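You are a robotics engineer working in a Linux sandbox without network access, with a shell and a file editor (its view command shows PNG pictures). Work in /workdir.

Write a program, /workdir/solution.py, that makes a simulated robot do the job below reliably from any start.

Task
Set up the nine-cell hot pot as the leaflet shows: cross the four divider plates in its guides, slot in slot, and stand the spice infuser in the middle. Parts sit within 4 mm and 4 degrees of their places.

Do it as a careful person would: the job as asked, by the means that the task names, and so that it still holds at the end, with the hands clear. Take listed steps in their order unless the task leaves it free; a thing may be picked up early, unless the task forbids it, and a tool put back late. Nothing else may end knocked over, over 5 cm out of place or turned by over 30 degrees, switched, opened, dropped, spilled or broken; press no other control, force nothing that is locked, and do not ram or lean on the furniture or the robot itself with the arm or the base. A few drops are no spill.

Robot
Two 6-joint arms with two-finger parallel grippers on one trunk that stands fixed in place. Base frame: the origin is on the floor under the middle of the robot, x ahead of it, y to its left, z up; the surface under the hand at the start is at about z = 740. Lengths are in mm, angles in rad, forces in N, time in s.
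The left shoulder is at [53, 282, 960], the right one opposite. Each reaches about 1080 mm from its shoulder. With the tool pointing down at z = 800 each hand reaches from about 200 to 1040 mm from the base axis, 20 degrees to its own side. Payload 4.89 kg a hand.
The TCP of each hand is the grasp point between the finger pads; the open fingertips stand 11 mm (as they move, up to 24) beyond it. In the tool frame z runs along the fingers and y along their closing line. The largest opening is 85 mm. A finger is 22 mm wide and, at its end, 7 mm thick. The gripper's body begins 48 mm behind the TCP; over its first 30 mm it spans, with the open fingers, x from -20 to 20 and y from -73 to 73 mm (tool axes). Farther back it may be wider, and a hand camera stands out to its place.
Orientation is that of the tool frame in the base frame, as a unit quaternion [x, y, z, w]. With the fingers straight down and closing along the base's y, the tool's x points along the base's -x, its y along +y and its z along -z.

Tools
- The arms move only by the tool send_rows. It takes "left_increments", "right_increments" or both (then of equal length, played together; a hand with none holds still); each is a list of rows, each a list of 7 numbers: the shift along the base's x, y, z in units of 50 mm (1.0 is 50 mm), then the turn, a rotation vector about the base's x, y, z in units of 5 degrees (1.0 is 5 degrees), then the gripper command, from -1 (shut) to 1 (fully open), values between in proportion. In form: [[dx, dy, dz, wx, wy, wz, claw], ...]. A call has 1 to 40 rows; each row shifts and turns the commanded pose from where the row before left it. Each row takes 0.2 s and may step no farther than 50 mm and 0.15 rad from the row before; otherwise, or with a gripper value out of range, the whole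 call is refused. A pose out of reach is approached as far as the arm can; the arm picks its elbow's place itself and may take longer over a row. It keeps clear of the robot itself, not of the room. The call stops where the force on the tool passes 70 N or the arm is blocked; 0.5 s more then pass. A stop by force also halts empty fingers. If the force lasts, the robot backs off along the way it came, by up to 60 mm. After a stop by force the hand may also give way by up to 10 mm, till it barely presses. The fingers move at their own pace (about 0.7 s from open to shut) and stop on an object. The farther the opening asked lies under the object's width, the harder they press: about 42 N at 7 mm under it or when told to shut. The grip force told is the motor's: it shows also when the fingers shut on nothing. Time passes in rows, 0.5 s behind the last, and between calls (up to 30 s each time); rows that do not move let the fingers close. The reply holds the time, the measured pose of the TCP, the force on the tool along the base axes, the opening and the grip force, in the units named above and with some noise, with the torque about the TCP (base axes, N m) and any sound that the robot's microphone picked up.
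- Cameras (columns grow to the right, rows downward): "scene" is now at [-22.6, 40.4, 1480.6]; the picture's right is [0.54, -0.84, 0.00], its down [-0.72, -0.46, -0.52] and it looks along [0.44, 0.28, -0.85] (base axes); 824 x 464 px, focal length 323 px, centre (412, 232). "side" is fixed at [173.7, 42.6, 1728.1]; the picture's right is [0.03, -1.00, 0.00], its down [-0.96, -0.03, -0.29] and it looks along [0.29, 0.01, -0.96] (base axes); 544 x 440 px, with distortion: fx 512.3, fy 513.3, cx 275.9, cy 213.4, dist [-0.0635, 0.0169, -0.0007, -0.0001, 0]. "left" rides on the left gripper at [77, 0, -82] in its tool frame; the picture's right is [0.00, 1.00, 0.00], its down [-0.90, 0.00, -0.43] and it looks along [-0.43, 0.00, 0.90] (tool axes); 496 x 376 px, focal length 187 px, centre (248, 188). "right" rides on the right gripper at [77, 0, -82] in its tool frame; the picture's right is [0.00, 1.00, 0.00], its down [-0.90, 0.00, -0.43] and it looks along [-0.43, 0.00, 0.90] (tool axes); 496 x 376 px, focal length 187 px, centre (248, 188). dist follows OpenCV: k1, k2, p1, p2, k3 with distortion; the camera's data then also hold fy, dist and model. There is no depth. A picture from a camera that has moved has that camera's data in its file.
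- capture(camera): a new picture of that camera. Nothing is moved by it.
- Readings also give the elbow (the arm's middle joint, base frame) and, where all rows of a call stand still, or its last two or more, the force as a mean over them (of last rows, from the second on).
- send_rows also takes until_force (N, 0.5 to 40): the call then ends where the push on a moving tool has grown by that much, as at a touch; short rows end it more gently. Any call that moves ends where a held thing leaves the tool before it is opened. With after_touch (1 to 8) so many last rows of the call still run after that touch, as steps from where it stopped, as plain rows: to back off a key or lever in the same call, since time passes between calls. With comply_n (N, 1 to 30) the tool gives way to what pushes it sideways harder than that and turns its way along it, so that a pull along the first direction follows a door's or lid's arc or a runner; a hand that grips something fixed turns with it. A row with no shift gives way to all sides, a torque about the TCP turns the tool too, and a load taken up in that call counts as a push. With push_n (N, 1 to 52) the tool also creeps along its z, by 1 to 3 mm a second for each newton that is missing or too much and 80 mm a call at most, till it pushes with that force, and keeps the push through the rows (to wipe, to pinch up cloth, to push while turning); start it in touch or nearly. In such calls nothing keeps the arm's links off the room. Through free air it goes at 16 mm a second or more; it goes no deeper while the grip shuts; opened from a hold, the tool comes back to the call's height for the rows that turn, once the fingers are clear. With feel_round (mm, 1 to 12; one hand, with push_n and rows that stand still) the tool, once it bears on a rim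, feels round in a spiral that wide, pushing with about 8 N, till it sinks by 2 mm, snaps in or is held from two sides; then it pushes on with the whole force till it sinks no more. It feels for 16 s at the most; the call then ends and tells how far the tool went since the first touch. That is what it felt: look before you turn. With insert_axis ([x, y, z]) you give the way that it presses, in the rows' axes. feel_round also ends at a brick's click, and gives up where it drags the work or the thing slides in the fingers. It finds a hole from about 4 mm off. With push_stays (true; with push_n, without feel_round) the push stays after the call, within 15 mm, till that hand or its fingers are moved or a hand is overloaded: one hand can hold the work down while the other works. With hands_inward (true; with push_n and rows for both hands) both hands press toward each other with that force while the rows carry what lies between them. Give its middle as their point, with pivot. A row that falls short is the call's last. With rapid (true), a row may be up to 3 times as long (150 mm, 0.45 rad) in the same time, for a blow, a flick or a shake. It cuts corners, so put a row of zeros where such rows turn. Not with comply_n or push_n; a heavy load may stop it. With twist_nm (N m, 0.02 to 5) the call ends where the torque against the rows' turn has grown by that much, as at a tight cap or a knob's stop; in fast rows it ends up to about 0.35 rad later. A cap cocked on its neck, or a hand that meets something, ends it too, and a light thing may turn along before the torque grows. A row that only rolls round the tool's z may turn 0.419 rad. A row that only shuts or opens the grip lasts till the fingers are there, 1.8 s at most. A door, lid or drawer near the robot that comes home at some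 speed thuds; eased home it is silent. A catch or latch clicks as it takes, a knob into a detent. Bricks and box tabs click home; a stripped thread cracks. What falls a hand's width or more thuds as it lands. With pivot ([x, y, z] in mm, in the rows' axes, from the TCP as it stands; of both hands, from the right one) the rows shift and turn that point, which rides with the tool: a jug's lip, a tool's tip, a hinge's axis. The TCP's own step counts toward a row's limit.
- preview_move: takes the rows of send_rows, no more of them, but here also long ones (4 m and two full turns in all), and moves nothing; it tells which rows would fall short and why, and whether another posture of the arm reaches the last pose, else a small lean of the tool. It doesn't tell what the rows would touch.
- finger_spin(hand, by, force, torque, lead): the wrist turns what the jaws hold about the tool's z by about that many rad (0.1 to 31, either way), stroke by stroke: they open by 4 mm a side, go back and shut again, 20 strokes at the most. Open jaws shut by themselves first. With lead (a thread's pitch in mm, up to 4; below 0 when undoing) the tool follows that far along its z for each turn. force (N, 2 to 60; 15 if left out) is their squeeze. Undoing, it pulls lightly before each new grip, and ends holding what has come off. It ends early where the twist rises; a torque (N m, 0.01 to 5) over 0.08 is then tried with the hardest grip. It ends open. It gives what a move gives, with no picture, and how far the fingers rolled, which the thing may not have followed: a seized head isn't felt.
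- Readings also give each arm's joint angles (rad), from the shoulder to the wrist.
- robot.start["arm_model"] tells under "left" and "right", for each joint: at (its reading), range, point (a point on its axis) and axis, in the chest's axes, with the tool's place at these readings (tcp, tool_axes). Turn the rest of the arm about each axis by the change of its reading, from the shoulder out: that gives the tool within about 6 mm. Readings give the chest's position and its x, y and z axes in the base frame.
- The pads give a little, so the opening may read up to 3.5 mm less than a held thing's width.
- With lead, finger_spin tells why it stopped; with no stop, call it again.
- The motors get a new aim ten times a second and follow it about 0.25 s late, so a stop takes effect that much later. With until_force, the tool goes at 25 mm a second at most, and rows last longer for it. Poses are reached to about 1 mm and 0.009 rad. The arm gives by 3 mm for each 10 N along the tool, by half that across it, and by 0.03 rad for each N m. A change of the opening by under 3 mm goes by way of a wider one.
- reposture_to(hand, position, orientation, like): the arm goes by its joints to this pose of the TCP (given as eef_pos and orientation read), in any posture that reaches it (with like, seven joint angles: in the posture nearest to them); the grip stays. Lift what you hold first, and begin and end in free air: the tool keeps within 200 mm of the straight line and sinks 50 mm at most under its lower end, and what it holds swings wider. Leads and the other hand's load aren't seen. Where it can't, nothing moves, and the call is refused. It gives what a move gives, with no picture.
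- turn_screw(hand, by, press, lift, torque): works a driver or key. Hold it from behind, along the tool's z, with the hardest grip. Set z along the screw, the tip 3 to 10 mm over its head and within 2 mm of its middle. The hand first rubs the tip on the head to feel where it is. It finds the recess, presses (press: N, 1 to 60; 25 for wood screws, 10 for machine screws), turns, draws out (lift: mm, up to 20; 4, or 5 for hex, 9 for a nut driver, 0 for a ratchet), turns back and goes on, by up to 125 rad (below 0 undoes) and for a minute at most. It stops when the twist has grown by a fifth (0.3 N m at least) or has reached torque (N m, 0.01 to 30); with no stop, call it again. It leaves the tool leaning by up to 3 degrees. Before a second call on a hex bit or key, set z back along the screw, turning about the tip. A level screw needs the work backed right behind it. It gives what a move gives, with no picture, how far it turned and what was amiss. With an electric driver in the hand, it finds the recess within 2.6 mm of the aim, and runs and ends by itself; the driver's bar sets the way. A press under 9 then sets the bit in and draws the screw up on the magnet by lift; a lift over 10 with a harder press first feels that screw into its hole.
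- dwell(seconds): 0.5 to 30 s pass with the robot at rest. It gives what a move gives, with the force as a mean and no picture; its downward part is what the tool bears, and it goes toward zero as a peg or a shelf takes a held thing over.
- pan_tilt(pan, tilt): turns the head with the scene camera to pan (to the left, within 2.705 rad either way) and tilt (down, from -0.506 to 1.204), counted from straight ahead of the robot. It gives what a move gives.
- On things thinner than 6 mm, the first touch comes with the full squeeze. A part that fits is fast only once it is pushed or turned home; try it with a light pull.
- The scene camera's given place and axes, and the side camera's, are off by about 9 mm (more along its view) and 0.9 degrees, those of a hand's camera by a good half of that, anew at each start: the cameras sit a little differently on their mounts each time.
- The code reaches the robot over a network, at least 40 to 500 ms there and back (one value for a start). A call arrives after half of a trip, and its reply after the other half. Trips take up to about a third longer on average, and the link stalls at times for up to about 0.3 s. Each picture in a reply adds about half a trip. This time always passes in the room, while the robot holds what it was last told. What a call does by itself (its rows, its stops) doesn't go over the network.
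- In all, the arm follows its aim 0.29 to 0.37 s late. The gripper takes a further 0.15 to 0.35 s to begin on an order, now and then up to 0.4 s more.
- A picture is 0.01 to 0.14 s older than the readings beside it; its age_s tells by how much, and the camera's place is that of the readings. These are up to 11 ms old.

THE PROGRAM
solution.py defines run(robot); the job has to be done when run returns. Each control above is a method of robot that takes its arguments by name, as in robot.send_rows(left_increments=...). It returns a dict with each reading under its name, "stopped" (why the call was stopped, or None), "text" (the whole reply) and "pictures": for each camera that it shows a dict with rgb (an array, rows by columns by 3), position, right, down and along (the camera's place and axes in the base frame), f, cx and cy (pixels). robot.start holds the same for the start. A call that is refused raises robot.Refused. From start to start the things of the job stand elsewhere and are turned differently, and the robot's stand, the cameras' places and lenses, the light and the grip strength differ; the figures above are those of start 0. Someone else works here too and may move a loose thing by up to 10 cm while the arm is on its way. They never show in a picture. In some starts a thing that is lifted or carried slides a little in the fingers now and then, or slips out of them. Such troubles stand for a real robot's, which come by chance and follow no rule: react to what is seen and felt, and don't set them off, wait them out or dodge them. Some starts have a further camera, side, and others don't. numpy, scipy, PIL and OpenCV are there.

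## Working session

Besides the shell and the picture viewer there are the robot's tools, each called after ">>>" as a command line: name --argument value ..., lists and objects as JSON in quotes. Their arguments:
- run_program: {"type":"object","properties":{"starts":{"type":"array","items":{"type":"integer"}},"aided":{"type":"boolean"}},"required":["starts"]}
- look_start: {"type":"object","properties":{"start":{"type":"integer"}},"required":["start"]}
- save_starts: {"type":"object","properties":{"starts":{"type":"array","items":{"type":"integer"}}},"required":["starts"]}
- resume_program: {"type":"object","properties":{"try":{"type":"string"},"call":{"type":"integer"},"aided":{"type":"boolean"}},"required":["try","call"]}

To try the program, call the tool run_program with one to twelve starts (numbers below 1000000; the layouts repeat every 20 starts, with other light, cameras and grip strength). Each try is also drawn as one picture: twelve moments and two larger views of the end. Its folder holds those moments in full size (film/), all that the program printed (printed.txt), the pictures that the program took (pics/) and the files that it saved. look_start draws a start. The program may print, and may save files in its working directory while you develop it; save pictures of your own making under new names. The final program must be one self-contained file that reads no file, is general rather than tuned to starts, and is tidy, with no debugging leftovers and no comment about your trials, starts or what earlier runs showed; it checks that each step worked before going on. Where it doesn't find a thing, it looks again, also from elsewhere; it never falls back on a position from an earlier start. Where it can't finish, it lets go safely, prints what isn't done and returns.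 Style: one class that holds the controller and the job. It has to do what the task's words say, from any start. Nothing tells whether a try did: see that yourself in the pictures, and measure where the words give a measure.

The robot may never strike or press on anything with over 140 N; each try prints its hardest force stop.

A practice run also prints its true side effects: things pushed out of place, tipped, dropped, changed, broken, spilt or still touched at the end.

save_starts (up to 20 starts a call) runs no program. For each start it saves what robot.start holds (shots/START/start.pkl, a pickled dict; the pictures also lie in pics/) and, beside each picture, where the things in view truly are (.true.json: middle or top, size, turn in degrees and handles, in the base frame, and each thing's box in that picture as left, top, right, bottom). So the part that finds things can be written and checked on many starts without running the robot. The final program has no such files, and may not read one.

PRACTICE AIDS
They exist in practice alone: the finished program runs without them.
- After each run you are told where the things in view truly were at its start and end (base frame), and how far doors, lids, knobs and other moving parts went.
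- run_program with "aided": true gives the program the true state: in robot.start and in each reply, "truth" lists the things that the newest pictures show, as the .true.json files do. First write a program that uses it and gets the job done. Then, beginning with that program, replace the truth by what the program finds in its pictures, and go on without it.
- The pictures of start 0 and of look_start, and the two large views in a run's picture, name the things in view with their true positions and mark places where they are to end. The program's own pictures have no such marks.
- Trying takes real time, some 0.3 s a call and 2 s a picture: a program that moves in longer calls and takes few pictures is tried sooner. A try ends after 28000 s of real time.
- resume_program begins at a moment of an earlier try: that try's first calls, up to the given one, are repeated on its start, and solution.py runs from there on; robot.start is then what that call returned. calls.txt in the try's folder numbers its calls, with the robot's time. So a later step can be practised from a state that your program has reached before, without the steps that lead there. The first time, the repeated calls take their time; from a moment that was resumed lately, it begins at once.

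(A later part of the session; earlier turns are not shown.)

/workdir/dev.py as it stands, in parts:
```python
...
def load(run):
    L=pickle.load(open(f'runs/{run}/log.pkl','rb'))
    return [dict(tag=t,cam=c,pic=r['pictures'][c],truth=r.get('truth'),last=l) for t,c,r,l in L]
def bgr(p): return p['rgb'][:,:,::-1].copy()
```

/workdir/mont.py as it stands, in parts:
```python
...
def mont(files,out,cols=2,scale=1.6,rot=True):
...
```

View /workdir/tmp/a.png

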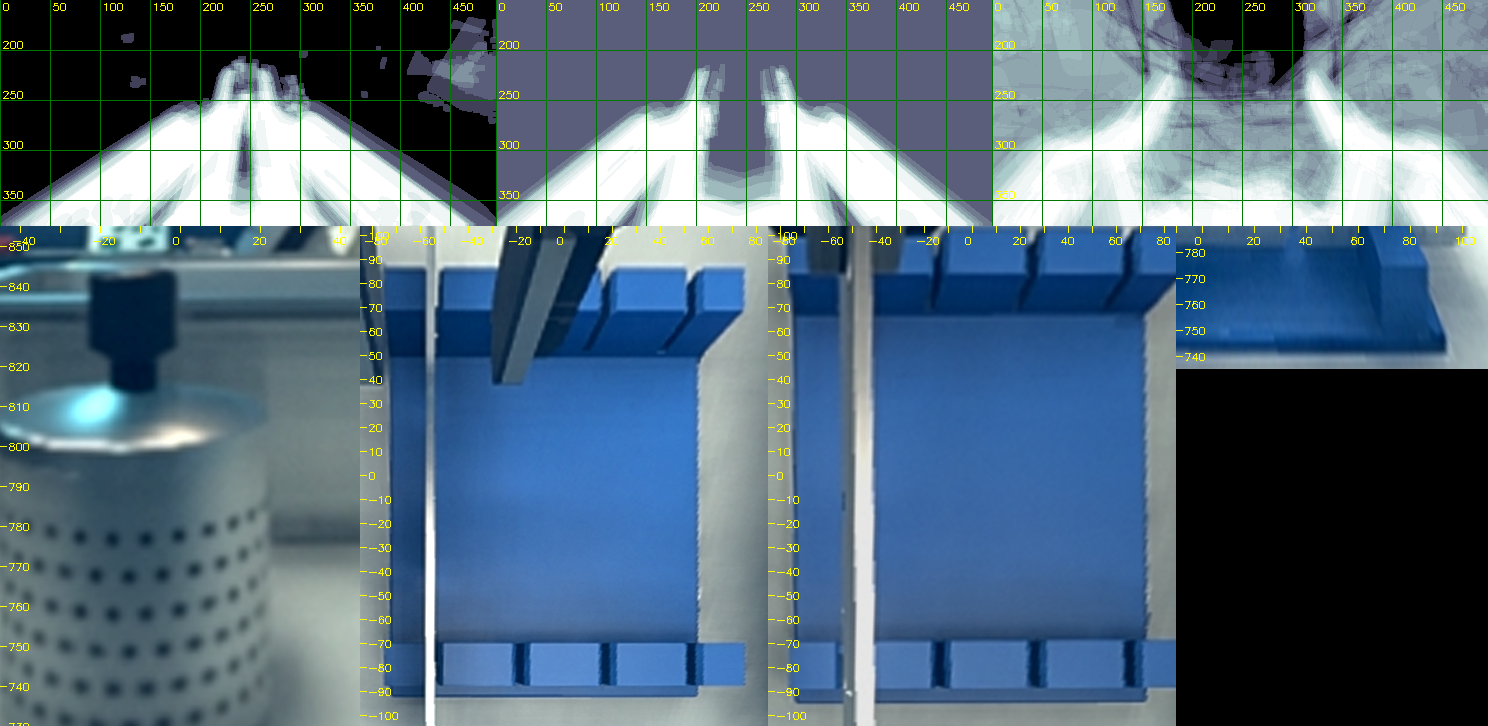

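```bash
cd /workdir && ls -la && cat lib_explore.py && cat aided_v1.py
```

```text
total 80
drwxr-xr-x  7 agent agent 4096 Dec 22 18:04 .
drwxr-xr-x 22 root  root  4096 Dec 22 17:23 ..
-rw-r--r--  1 agent agent 7978 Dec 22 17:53 aided_v1.py
-rw-r--r--  1 agent agent  315 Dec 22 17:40 dev.py
-rw-r--r--  1 agent agent  669 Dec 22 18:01 ev.py
-rw-r--r--  1 agent agent 2189 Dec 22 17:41 geo.py
-rw-r--r--  1 agent agent 3437 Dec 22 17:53 lib_explore.py
-rw-r--r--  1 agent agent  772 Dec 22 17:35 mont.py
drwxr-xr-x  2 agent agent 4096 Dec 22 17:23 pics
drwxr-xr-x 19 agent agent 4096 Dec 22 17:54 runs
drwxr-xr-x 22 agent agent 4096 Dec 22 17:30 shots
-rw-r--r--  1 agent agent 7978 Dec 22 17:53 solution.py
drwxr-xr-x  3 agent agent 4096 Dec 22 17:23 start0
-rw-r--r--  1 agent agent 1710 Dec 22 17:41 t1.py
-rw-r--r--  1 agent agent 2001 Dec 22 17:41 t2.py
-rw-r--r--  1 agent agent 1891 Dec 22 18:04 t3.py
drwxr-xr-x  2 agent agent 4096 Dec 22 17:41 tmp
-rw-r--r--  1 agent agent  596 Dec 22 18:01 tr.py
import numpy as np, pickle, io, cv2
from scipy.spatial.transform import Rotation as Rot
DOWN = Rot.from_quat([0,1,0,0])
def ori(yaw=0, pitch=0, roll=0):
    return Rot.from_euler('z',yaw,degrees=True)*Rot.from_euler('y',-pitch,degrees=True)*Rot.from_euler('x',roll,degrees=True)*DOWN
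def rz(a): return Rot.from_euler('z',a,degrees=True).as_matrix()
class X:
    def __init__(s, robot):
        s.r=robot; s.last=robot.start; s.claw={'left':1,'right':1}; s.log=[]; s.trace=[]; s.seen={}; s.off=None
        s.cmd={h:s.pose(h) for h in s.claw}
    def pose(s,h):
        return np.array(s.last[h+'_eef_pos'],float), Rot.from_quat(s.last[h+'_orientation'])
    def go(s,h,p,R=None,claw=None,step=40,rel=False,tag='',**kw):
        p0,R0=s.pose(h) if rel else s.cmd[h]
        if R is None: R=R0
        if claw is not None: s.claw[h]=claw
        d=np.array(p,float)-p0; w=(R*R0.inv()).as_rotvec()
        n=int(max(1,np.ceil(np.linalg.norm(d)/step),np.ceil(np.linalg.norm(w)/0.12)))
        row=list(d/n/50)+list(np.degrees(w)/n/5)+[s.claw[h]]
        s.last=s.r.send_rows(**{h+'_increments':[row]*n},**kw)
        s.cmd[h]=(s.cmd[h][0]+d,Rot.from_rotvec(w)*s.cmd[h][1]) if not s.last['stopped'] else s.pose(h)
        q,Q=s.pose(h)
        ex=[l[:150] for l in s.last['text'].split('\n') if not l.startswith(('left','right','t:','chest','head')) and 'changed by as much' not in l]
        s.track(h)
        print(s.last['t'],h[0],tag,np.round(p),'err',np.round(q-p,1),np.round((Q*R.inv()).as_rotvec(degrees=True),1),bool(s.last['stopped']), s.last[h+'_ft_force'],s.last[h+'_wrist_torque'], s.last[h+'_finger_gap'],s.last[h+'_finger_force'],ex)
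        return s.last
    def track(s,h):
        T=s.last.get('truth') or []; T=T['things'] if isinstance(T,dict) else T
        s.trace.append({k:v for k,v in s.last.items() if k!='pictures'})
        q,Q=s.pose(h)
        for t in T:
            if t['name'] in ('square pot','plate holder','spice infuser','divider plate'):
                off=Q.inv().apply(t['centre']-q)
                if s.claw[h]<-.9 and np.linalg.norm(off-[0,0,40])<30 and t['name'][0:2] in ('sp','di'):
                    if s.off is None or np.abs(off-s.off[0]).max()>2.2 or abs(t['tilt']-s.off[1])>2: print('   HELD',t['name'],np.round(off,1),t['yaw'],t['tilt']); s.off=(off,t['tilt'])
                elif t['name']!='divider plate':
                    o=s.seen.get(t['name'])
                    if o is None or np.abs(np.array(o['centre'])-t['centre']).max()>4:
                        if o: print('   MOVED',t['name'],o['centre'],o['yaw'],t['centre'],t['yaw'],t['tilt'])
                        s.seen[t['name']]=t
        if s.claw[h]>-.9: s.off=None
    def settle(s,h,p,R,tol=1.2):
        for i in range(2):
            q,Q=s.pose(h)
            if np.abs(q-p)[:2].max()<tol and abs(q[2]-p[2])<2 and (Q*R.inv()).magnitude()<.009: break
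            s.go(h,p,R,rel=True,tag='settle')
    def grip(s,h,gap):
        s.go(h,*s.cmd[h],claw=gap/42.5-1,tag='grip')
    def snap(s,c,tag=''):
        r=s.r.capture(camera=c)
        s.log.append((tag,c,r,dict((k,v) for k,v in s.last.items() if k!='pictures')))
        s.truth=r.get('truth')
        return r
    def things(s,name):
        t=s.truth['things'] if isinstance(s.truth,dict) else s.truth
        return [a for a in t if a['name']==name]
    def save(s):
        pickle.dump(s.log,open('log.pkl','wb')); pickle.dump(s.trace,open('trace.pkl','wb'))
import numpy as np, pickle, io, cv2
from scipy.spatial.transform import Rotation as Rot
DOWN = Rot.from_quat([0,1,0,0])
def ori(yaw=0, pitch=0, roll=0):
    return Rot.from_euler('z',yaw,degrees=True)*Rot.from_euler('y',-pitch,degrees=True)*Rot.from_euler('x',roll,degrees=True)*DOWN
def rz(a): return Rot.from_euler('z',a,degrees=True).as_matrix()
class X:
    def __init__(s, robot):
        s.r=robot; s.last=robot.start; s.claw={'left':1,'right':1}; s.log=[]; s.trace=[]; s.seen={}; s.off=None
        s.cmd={h:s.pose(h) for h in s.claw}
    def pose(s,h):
        return np.array(s.last[h+'_eef_pos'],float), Rot.from_quat(s.last[h+'_orientation'])
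    def go(s,h,p,R=None,claw=None,step=40,rel=False,tag='',**kw):
        p0,R0=s.pose(h) if rel else s.cmd[h]
        if R is None: R=R0
        if claw is not None: s.claw[h]=claw
        d=np.array(p,float)-p0; w=(R*R0.inv()).as_rotvec()
        n=int(max(1,np.ceil(np.linalg.norm(d)/step),np.ceil(np.linalg.norm(w)/0.12)))
        row=list(d/n/50)+list(np.degrees(w)/n/5)+[s.claw[h]]
        s.last=s.r.send_rows(**{h+'_increments':[row]*n},**kw)
        s.cmd[h]=(s.cmd[h][0]+d,Rot.from_rotvec(w)*s.cmd[h][1]) if not s.last['stopped'] else s.pose(h)
        q,Q=s.pose(h)
        ex=[l[:150] for l in s.last['text'].split('\n') if not l.startswith(('left','right','t:','chest','head')) and 'changed by as much' not in l]
        s.track(h)
        print(s.last['t'],h[0],tag,np.round(p),'err',np.round(q-p,1),np.round((Q*R.inv()).as_rotvec(degrees=True),1),bool(s.last['stopped']), s.last[h+'_ft_force'],s.last[h+'_wrist_torque'], s.last[h+'_finger_gap'],s.last[h+'_finger_force'],ex)
        return s.last
    def track(s,h):
        T=s.last.get('truth') or []; T=T['things'] if isinstance(T,dict) else T
        s.trace.append({k:v for k,v in s.last.items() if k!='pictures'})
        q,Q=s.pose(h)
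        for t in T:
            if t['name'] in ('square pot','plate holder','spice infuser','divider plate'):
                off=Q.inv().apply(t['centre']-q)
                if s.claw[h]<-.9 and np.linalg.norm(off-[0,0,40])<30 and t['name'][0:2] in ('sp','di'):
                    if s.off is None or np.abs(off-s.off[0]).max()>2.2 or abs(t['tilt']-s.off[1])>2: print('   HELD',t['name'],np.round(off,1),t['yaw'],t['tilt']); s.off=(off,t['tilt'])
                elif t['name']!='divider plate':
                    o=s.seen.get(t['name'])
                    if o is None or np.abs(np.array(o['centre'])-t['centre']).max()>4:
                        if o: print('   MOVED',t['name'],o['centre'],o['yaw'],t['centre'],t['yaw'],t['tilt'])
                        s.seen[t['name']]=t
        if s.claw[h]>-.9: s.off=None
    def settle(s,h,p,R,tol=1.2):
        for i in range(2):
            q,Q=s.pose(h)
            if np.abs(q-p)[:2].max()<tol and abs(q[2]-p[2])<2 and (Q*R.inv()).magnitude()<.009: break
            s.go(h,p,R,rel=True,tag='settle')
    def grip(s,h,gap):
        s.go(h,*s.cmd[h],claw=gap/42.5-1,tag='grip')
    def snap(s,c,tag=''):
        r=s.r.capture(camera=c)
        s.log.append((tag,c,r,dict((k,v) for k,v in s.last.items() if k!='pictures')))
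        s.truth=r.get('truth')
        return r
    def things(s,name):
        t=s.truth['things'] if isinstance(s.truth,dict) else s.truth
        return [a for a in t if a['name']==name]
    def save(s):
        pickle.dump(s.log,open('log.pkl','wb')); pickle.dump(s.trace,open('trace.pkl','wb'))
def wrap(a,m): return (a+m/2)%m-m/2
def run(robot):
    x=X(robot)
    try: job(robot,x)
    finally: x.save()
def job(robot,x):
    def tell(tag):
        print('   TRUTH',tag,[(t['name'][:5],t['centre'],t['yaw'],t['tilt']) for n in ('square pot','plate holder','spice infuser','divider plate') for t in x.things(n)])
    def pot():
        if x.things('square pot'): x.pot=x.things('square pot')[0]
        t=x.pot; return np.array(t['centre'][:2]+[0]),wrap(t['yaw'],90)
    x.last=robot.pan_tilt(pan=0.2,tilt=1.0)
    x.go('left',[600,450,1100],ori(-60))
    x.go('right',[550,-350,1100],ori())
    x.snap('scene','start'); tell('start')
    c,a=pot()
    for yaw,pit in ((0,0),(90,0),(45,-25),(-60,10)):
        R=ori(yaw,pit); x.go('right',c+[0,0,960]+rz(yaw)@[0-2*pit,0,0],R); x.snap('right','cal')
    x.go('right',[450,-200,1050],ori())
    for yaw,pit in ((0,0),(-90,-25),(-135,20)):
        R=ori(yaw,pit); x.go('left',c+[0,0,980]+rz(yaw)@[0-2*pit,0,0],R); x.snap('left','cal')
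    def observe():
        c,a=pot()
        x.go('left',c+rz(-135)@[-150,0,1050],ori(-135,45),tag='observer')
    observe()
    for k in range(4):
        if k in (0,2): x.snap('scene','find'); tell('find')
        else: x.go('right',lastp+[0,0,170],lastR); x.snap('right','hi')
        pl=sorted([t for t in x.things('divider plate') if np.hypot(*(np.array(t['centre'])-c)[:2])>100],key=lambda t:(t['tilt']>90,-t['centre'][1]))
        t=pl[0]; p=np.array(t['centre']); R=ori(wrap(t['yaw'],180))
        x.go('right',p+[0,0,150],R,claw=26/42.5-1,tag='above')
        x.snap('right','above'); tell('above')
        pl=sorted([t for t in x.things('divider plate') if np.hypot(*(np.array(t['centre'])-c)[:2])>100],key=lambda t:(t['tilt']>90,-t['centre'][1]))
        t=pl[0]; p=np.array(t['centre']); R=ori(wrap(t['yaw'],180))
        lastp,lastR=p,R
        x.go('right',p+[0,0,80],R,tag='near'); x.settle('right',p+[0,0,80],R)
        x.snap('right','near')
        x.go('right',p+[0,0,34],R,until_force=10,tag='down'); x.settle('right',p+[0,0,34],R)
        x.grip('right',0)
        off=x.pose('right')[1].inv().apply(p-x.pose('right')[0])
        x.go('right',p+[0,0,34+40],R,step=10,tag='lift')
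        x.go('right',[p[0],p[1],925],R,step=20,tag='lift')
        if x.last['right_finger_gap']<0.3 : print('gap small')
        x.snap('left','lifted'); c,a=pot()
        yaw=a+(0 if k<2 else 90); R=ori(yaw)
        q=c+rz(yaw)@[0,40 if k%2==0 else -40,0]
        x.go('right',q+[0,0,925],R,step=25,tag='carry')
        x.snap('right','hover'); x.snap('left','hover'); tell('hover')
        c,a=pot()
        yaw=a+(0 if k<2 else 90); R=ori(yaw)
        q=c+rz(yaw)@[0,40 if k%2==0 else -40,0]
        P=x.pose('right')
        t=min(x.things('divider plate'),key=lambda t:np.linalg.norm(t['centre']-P[0]))
        off2=P[1].inv().apply(t['centre']-P[0]); print('   OFF',np.round(off,1),np.round(off2,1),t['tilt'])
        if np.linalg.norm(off2-off)>30: print('LOST'); x.snap('scene','lost'); tell('lost'); return
        off=off2*[1,0,1]
        at=lambda zb:q+[0,0,zb+40]-R.apply(off)
        x.go('right',at(834),R,step=15,tag='rim'); x.settle('right',at(834),R)
        x.go('right',at(818 if k<2 else 826),R,step=4,until_force=8,tag='in'); x.settle('right',at(818 if k<2 else 826),R)
        for z in (790,735):
            x.go('right',at(z),R,step=4,until_force=12,tag='push %d'%z)
            if x.last['stopped']: break
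        x.grip('right',26)
        x.go('right',q+[0,0,960],R,step=20,tag='up')
        x.snap('right','after'); tell('after')
    x.go('right',[450,-200,1000],ori(0))
    x.snap('scene','find'); tell('find')
    p=np.array(x.things('spice infuser')[0]['centre']); R=ori(0)
    x.go('left',c+rz(-135)@[-150,0,1050],ori(-60,0))
    x.go('left',p+[0,0,160],R,claw=1); x.snap('left','inf'); tell('inf')
    p=np.array(x.things('spice infuser')[0]['centre'])
    x.go('left',p+[0,0,100],R,claw=50/42.5-1); x.snap('left','inf near')
    x.go('left',p+[0,0,52],R,until_force=10); x.settle('left',p+[0,0,52],R)
    x.grip('left',0); 
    x.go('left',p+[0,0,52+115],R,step=20); x.snap('left','inf lifted'); tell('lifted')
    c,a=pot()
    x.go('left',c+[0,0,844+115],R,step=25); x.snap('left','inf hover'); tell('hover')
    x.go('left',c+[0,0,844+95],R); x.settle('left',c+[0,0,844+95],R)
    x.go('left',c+[0,0,844+15],R,step=5,until_force=6); x.settle('left',c+[0,0,844+15],R)
    x.go('left',c+[0,0,835],R,step=2,until_force=5)
    x.grip('left',50)
    x.go('left',c+[0,0,980],R,step=20); x.snap('left','end'); tell('end')
```

```bash
cd /workdir && cat dev.py geo.py t1.py t2.py mont.py tr.py; ls runs runs/007_start1
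```

```text
import numpy as np, pickle, cv2
from scipy.spatial.transform import Rotation as Rot
from mont import mont
def load(run):
    L=pickle.load(open(f'runs/{run}/log.pkl','rb'))
    return [dict(tag=t,cam=c,pic=r['pictures'][c],truth=r.get('truth'),last=l) for t,c,r,l in L]
def bgr(p): return p['rgb'][:,:,::-1].copy()
from dev import *
from scipy.optimize import least_squares
from scipy.ndimage import map_coordinates
def campose(p,corr):
    R=np.array([p['right'],p['down'],p['along']]).T
    u,_,vt=np.linalg.svd(R); R=u@vt
    return np.array(p['position'])+R@corr[:3], R@Rot.from_rotvec(np.array(corr[3:6])/100).as_matrix()
def proj(p,corr,X):
    c,R=campose(p,corr); Y=(X-c)@R
    f=p['f']*(1+corr[6]/100 if len(corr)>6 else 1)
    xy=Y[:,:2]/np.maximum(Y[:,2:],1)
    if len(corr)>7: xy=xy*(1+corr[7]/100*(xy**2).sum(1,keepdims=True))
    return xy*f+[p['cx']-.5,p['cy']-.5]
def gray(p,s=0.7):
    return cv2.GaussianBlur(p['rgb'].astype(np.float32).mean(2),(0,0),s)
def gripmask(uv):
    u,v=uv.T; a=np.abs(u-248)
    bad=(v>345)|((a>52)&(v>205+np.maximum(a-100,0)*0.75))
    return ~bad&(u>4)&(u<491)&(v>4)
def rsq(a,r,z,n=14,m=4):
    P=[];T=[]
    for k in range(4):
        c,s=np.cos(k*np.pi/2),np.sin(k*np.pi/2); M=np.array([[c,-s],[s,c]])
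        for t in np.linspace(-88,88,n): P.append(M@[a,t]);T.append(M@[0,1])
        for t in (np.arange(m)+.5)/m*np.pi/2:
            P.append(M@[a-r+r*np.cos(t),a-r+r*np.sin(t)]);T.append(M@[-np.sin(t),np.cos(t)])
    P=np.array(P);T=np.array(T)
    return np.c_[P,np.full(len(P),z)],np.c_[T,np.zeros(len(P))]
def place(P,x,y,yaw,z=0):
    return P@Rot.from_euler('z',yaw,degrees=True).as_matrix().T+[x,y,z]
def search(g,uv,n,w,pol):
    s=np.arange(-w,w+.01,.25); t=np.c_[-n[:,1],n[:,0]]
    prof=0
    for k in (-1,0,1):
        Q=uv[:,None]+s[None,:,None]*n[:,None]+k*t[:,None]
        prof=prof+map_coordinates(g,[Q[...,1],Q[...,0]],order=3,mode='nearest')/3
    d=np.gradient(prof,.25,axis=1)
    d=np.where(pol[:,None]==0,np.abs(d),d*pol[:,None])
    i=np.clip(d.argmax(1),1,len(s)-2); r=np.arange(len(i))
    a,b,c=d[r,i-1],d[r,i],d[r,i+1]
    off=s[i]+.25*np.clip(.5*(a-c)/np.minimum(a-2*b+c,-1e-6),-1,1)
    ok=(b>=a)&(b>=c)&(b>3)
    return uv+off[:,None]*n,ok,b
def draw(p,uvs,scale=3):
    im=cv2.resize(bgr(p),None,fx=scale,fy=scale,interpolation=cv2.INTER_CUBIC)
    for uv,col in uvs:
        for q in uv:
            if np.abs(q).max()<5000: cv2.circle(im,tuple(np.round((q+.5)*scale-.5).astype(int).tolist()),1,col,-1)
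    return im
from geo import *
L=load('004_start0'); V=[L[i]['pic'] for i in range(1,15)]
G=[gray(p) for p in V]
names='x y yaw a1 r1 z1 a2 r2 z2 a3 r3 z3'.split()
x=np.array([419,160,-1,120,25,830,135,40,830,118,20,745]+[0]*8,float)
def model(x):
    out=[rsq(*x[3+3*k:6+3*k]) for k in range(3)]
    P=np.vstack([o[0] for o in out]);T=np.vstack([o[1] for o in out])
    return place(P,*x[:3]),place(T,0,0,x[2]),np.repeat([1,0,-1],len(P)//3),np.repeat([0,1,2],len(P)//3)
for it,w in enumerate([9,7,5,4,3,2,2,2]):
    P,T,pol,kind=model(x); obs=[]
    for p,g in zip(V,G):
        uv=proj(p,x[12:],P); t=proj(p,x[12:],P+T*.1)-uv; t/=np.linalg.norm(t,axis=1,keepdims=True)+1e-9
        n=np.c_[-t[:,1],t[:,0]]
        m=gripmask(uv); q,ok,b=search(g,uv*m[:,None],n,w,pol)
        c,_=campose(p,x[12:]); 
        # floor visible only through the opening
        k=(830-P[:,2])/(c[2]-P[:,2]); H=P+(c-P)*k[:,None]; H=place(H-[x[0],x[1],0],0,0,-x[2])
        vis=(kind<2)|(np.abs(H[:,:2]).max(1)<116)
        obs.append((q,n,ok&m&vis))
    def res(y):
        P=model(y)[0]
        r=[((proj(p,y[12:],P)-q)*n).sum(1)[ok] for p,(q,n,ok) in zip(V,obs)]
        pr=np.r_[(y[3:12]-x0[3:12])*(3 if it<3 else .01),(y[18:])*(50 if it<4 else .01)]
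        return np.concatenate(r+[pr])
    if it==0:x0=x.copy()
    s=least_squares(res,x,loss='cauchy',f_scale=max(.3,w/6)); x=s.x
    print(it,np.round(x,2),np.median(np.abs(s.fun)))
kk=np.concatenate([kind[o[2]] for o in obs]); r=s.fun[:len(kk)]
for k in range(3): print(k,(kk==k).sum(),np.percentile(np.abs(r[kk==k]),[50,75,90]))
np.save('tmp/x.npy',x)
P=model(x)[0]
mont([draw(V[i],[(proj(V[i],x[12:],P),(0,0,255)),(obs[i][0][obs[i][2]],(0,255,0))],2) for i in (1,6)],'tmp/a.png',2,1)
from geo import *
np.set_printoptions(suppress=True,precision=2,linewidth=150)
L=load('004_start0'); x=np.load('tmp/x.npy'); corr=x[12:]
def rect(p,o,a,b,ra,rb,s,corr=corr):
    A,B=np.meshgrid(np.arange(ra[0],ra[1],1/s),np.arange(rb[1],rb[0],-1/s))
    X=o+A[...,None]*a+B[...,None]*b
    uv=proj(p,corr,X.reshape(-1,3)).reshape(*A.shape,2).astype(np.float32)
    im=cv2.remap(bgr(p),uv[...,0],uv[...,1],cv2.INTER_CUBIC)
    return im
def ticks(im,ra,rb,s,st=10):
    im=im.copy()
    for v in range(int(np.ceil(ra[0]/st))*st,int(ra[1]),st):
        u=int((v-ra[0])*s); cv2.line(im,(u,0),(u,6),(0,255,255),1); 
        if v%(2*st)==0: cv2.putText(im,str(v),(u-8,18),0,.35,(0,255,255))
    for v in range(int(np.ceil(rb[0]/st))*st,int(rb[1]),st):
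        u=int((rb[1]-v)*s); cv2.line(im,(0,u),(6,u),(0,255,255),1); cv2.putText(im,str(v),(8,u+4),0,.35,(0,255,255))
    return im
def stretch(im,lo=1,hi=85):
    a,b=np.percentile(im,[lo,hi]); return np.clip((im.astype(float)-a)/(b-a)*230,0,255).astype(np.uint8)
if __name__=='__main__':
    ims=[]
    for i,k,side in ((4,0,40),(5,0,-40),(9,1,-40),(3,0,40),(7,1,40)):
        Rz=Rot.from_euler('z',x[2]+90*k,degrees=True).as_matrix()
        o=np.array([x[0],x[1],0])+Rz@[112,side,0]
        ims.append(ticks(stretch(rect(L[i]['pic'],o,Rz[:,1],Rz[:,2],(-18,18),(738,835),6)),(-18,18),(738,835),6,5))
    for i,k,side in ((5,-1,-40),(4,1,40),(9,0,-40)):
        Rz=Rot.from_euler('z',x[2]+90*k,degrees=True).as_matrix()
        o=np.array([x[0],x[1],0])+Rz@[0,side,0]
        ims.append(ticks(stretch(rect(L[i]['pic'],o,Rz[:,0],Rz[:,2],(100,136),(738,835),6)),(100,136),(738,835),6,5))
    cv2.imwrite('tmp/a.png',np.hstack(ims))
    ims=[]
    for i,c in ((14,(421.6,-37.5)),(19,(414,-145.2)),(18,(414,-145.2))):
        Rz=Rot.from_euler('z',-4,degrees=True).as_matrix()
        ims.append(ticks(stretch(rect(L[i]['pic'],np.r_[c,792],Rz[:,0],Rz[:,2],(-128,128),(-55,46),5),1,99),(-128,128),(-55,46),5))
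    cv2.imwrite('tmp/b.png',np.vstack(ims[:2]))
import cv2,numpy as np,sys
def mont(files,out,cols=2,scale=1.6,rot=True):
    ims=[]
    for f in files:
        im=cv2.imread(f) if isinstance(f,str) else f
        if rot: im=im[::-1,::-1]
        im=cv2.resize(im,None,fx=scale,fy=scale,interpolation=cv2.INTER_CUBIC)
        if isinstance(f,str): cv2.putText(im,f.split('/')[-1],(5,18),0,0.6,(0,255,255),1)
        ims.append(im)
    H=max(i.shape[0] for i in ims);W=max(i.shape[1] for i in ims)
    ims=[cv2.copyMakeBorder(i,0,H-i.shape[0],0,W-i.shape[1],0) for i in ims]
    while len(ims)%cols: ims.append(np.zeros_like(ims[0]))
    cv2.imwrite(out,np.vstack([np.hstack(ims[i:i+cols]) for i in range(0,len(ims),cols)]))
if __name__=='__main__':
    mont(sys.argv[4:],sys.argv[1],int(sys.argv[2]),float(sys.argv[3]))
import pickle,sys,numpy as np
T=pickle.load(open(f'runs/{sys.argv[1]}/trace.pkl','rb')); a,b=float(sys.argv[2]),float(sys.argv[3]); h=sys.argv[4] if len(sys.argv)>4 else 'right'
last={}
for r in T:
    th=r['truth']; th=th['things'] if isinstance(th,dict) else th
    th=[t for t in th if t['name'][:4] in('divi','squa','spic')]
    cur={(t['name'][:3],*[int(c) for c in t['centre']],int(t['yaw']),t['tilt']) for t in th}
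    if a<=r['t']<=b: print(r['t'],r[h+'_eef_pos'],r[h+'_ft_force'],r[h+'_wrist_torque'],r[h+'_finger_gap'],'STOP' if r['stopped'] else '',sorted(cur-set(last)))
    last=cur
runs:
002_start2
003_start0
004_start0
005_start0
006_start0
007_start1
007_start10
007_start11
007_start12
007_start2
007_start3
007_start4
007_start5
007_start6
007_start7
007_start8
007_start9

runs/007_start1:
calls.txt
film
film.png
log.pkl
pics
printed.txt
solution.py
trace.pkl
```

View /workdir/start0/pics/000_scene.png

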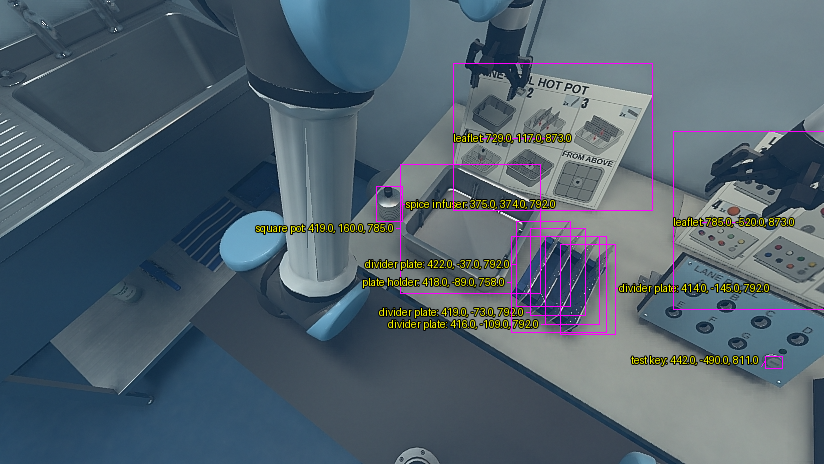

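```bash
cd /workdir && python -c "
from dev import *
L=load('007_start3')
for i,l in enumerate(L): print(i,l['tag'],l['cam'],end=' | ')
print(); print(L[0]['truth']); print({k:v for k,v in L[1]['pic'].items() if k!='rgb'})
mont([bgr(L[i]['pic']) for i in (1,9,10,12,13,14)],'tmp/a.png',3,1.2)
"
```

```text
0 start scene | 1 cal right | 2 cal right | 3 cal right | 4 cal right | 5 cal left | 6 cal left | 7 cal left | 8 find scene | 9 above right | 10 near right | 11 lifted left | 12 hover right | 13 hover left | 14 after right | 15 hi right | 16 above right | 17 near right | 18 lifted left | 19 hover right | 20 hover left | 21 after right | 22 find scene | 23 above right | 24 near right | 25 lifted left | 26 hover right | 27 hover left | 28 after right | 29 hi right | 30 above right | 31 near right | 32 lifted left | 33 hover right | 34 hover left | 35 after right | 36 find scene | 
[{'name': 'square pot', 'centre': [377.0, 257.0, 785.0], 'size': [270.0, 270.0, 90.0], 'yaw': -92.0, 'tilt': 0, 'foot_top_z': [740.0, 830.0]}, {'name': 'divider plate', 'centre': [348.0, 46.0, 792.0], 'size': [237.0, 2.0, 80.0], 'yaw': 4.0, 'tilt': 2, 'foot_top_z': [752.0, 832.0]}, {'name': 'divider plate', 'centre': [350.0, 10.0, 792.0], 'size': [237.0, 2.0, 80.0], 'yaw': 4.0, 'tilt': 2, 'foot_top_z': [752.0, 832.0]}, {'name': 'divider plate', 'centre': [353.0, -26.0, 792.0], 'size': [237.0, 2.0, 80.0], 'yaw': 4.0, 'tilt': 178, 'foot_top_z': [752.0, 832.0]}, {'name': 'divider plate', 'centre': [355.0, -62.0, 792.0], 'size': [237.0, 2.0, 80.0], 'yaw': 4.0, 'tilt': 178, 'foot_top_z': [752.0, 832.0]}, {'name': 'spice infuser', 'centre': [468.0, 483.0, 792.0], 'size': [66.0, 66.0, 104.0], 'yaw': 155.0, 'tilt': 0, 'foot_top_z': [740.0, 844.0]}, {'name': 'test key', 'centre': [442.0, -390.0, 811.0],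 'handles': [[438.0, -390.0, 814.0]], 'moves': 'slides', 'axis': [0.82, 0.0, -0.57], 'now': -0.0, 'shut_open': [0.0, 3.0]}, {'name': 'leaflet', 'centre': [785.0, -420.0, 873.0], 'size': [420.0, 193.0, 265.0], 'yaw': -90.0, 'tilt': 0, 'foot_top_z': [740.0, 1005.0]}, {'name': 'leaflet', 'centre': [678.0, 192.0, 873.0], 'size': [420.0, 193.0, 265.0], 'yaw': -76.0, 'tilt': 0, 'foot_top_z': [740.0, 1005.0]}, {'name': 'blue lane button', 'centre': [471.0, -544.0, 764.0], 'size': [24.0, 24.0, 36.0], 'yaw': -90.0, 'tilt': 0, 'foot_top_z': [746.0, 782.0]}, {'name': 'button holder', 'centre': [396.0, -570.0, 752.0], 'size': [104.0, 200.0, 24.0], 'yaw': -90.0, 'tilt': 0, 'foot_top_z': [740.0, 764.0]}]
{'position': array([ 298.7,  261.1, 1045.7]), 'right': array([-6.0e-04,  1.0e+00, -1.1e-03]), 'down': array([0.9029, 0.001 , 0.4298]), 'along': array([ 4.298e-01, -7.000e-04, -9.029e-01]), 'f': 186.8, 'cx': 248.0, 'cy': 188.0, 'age_s': 0.025}
```

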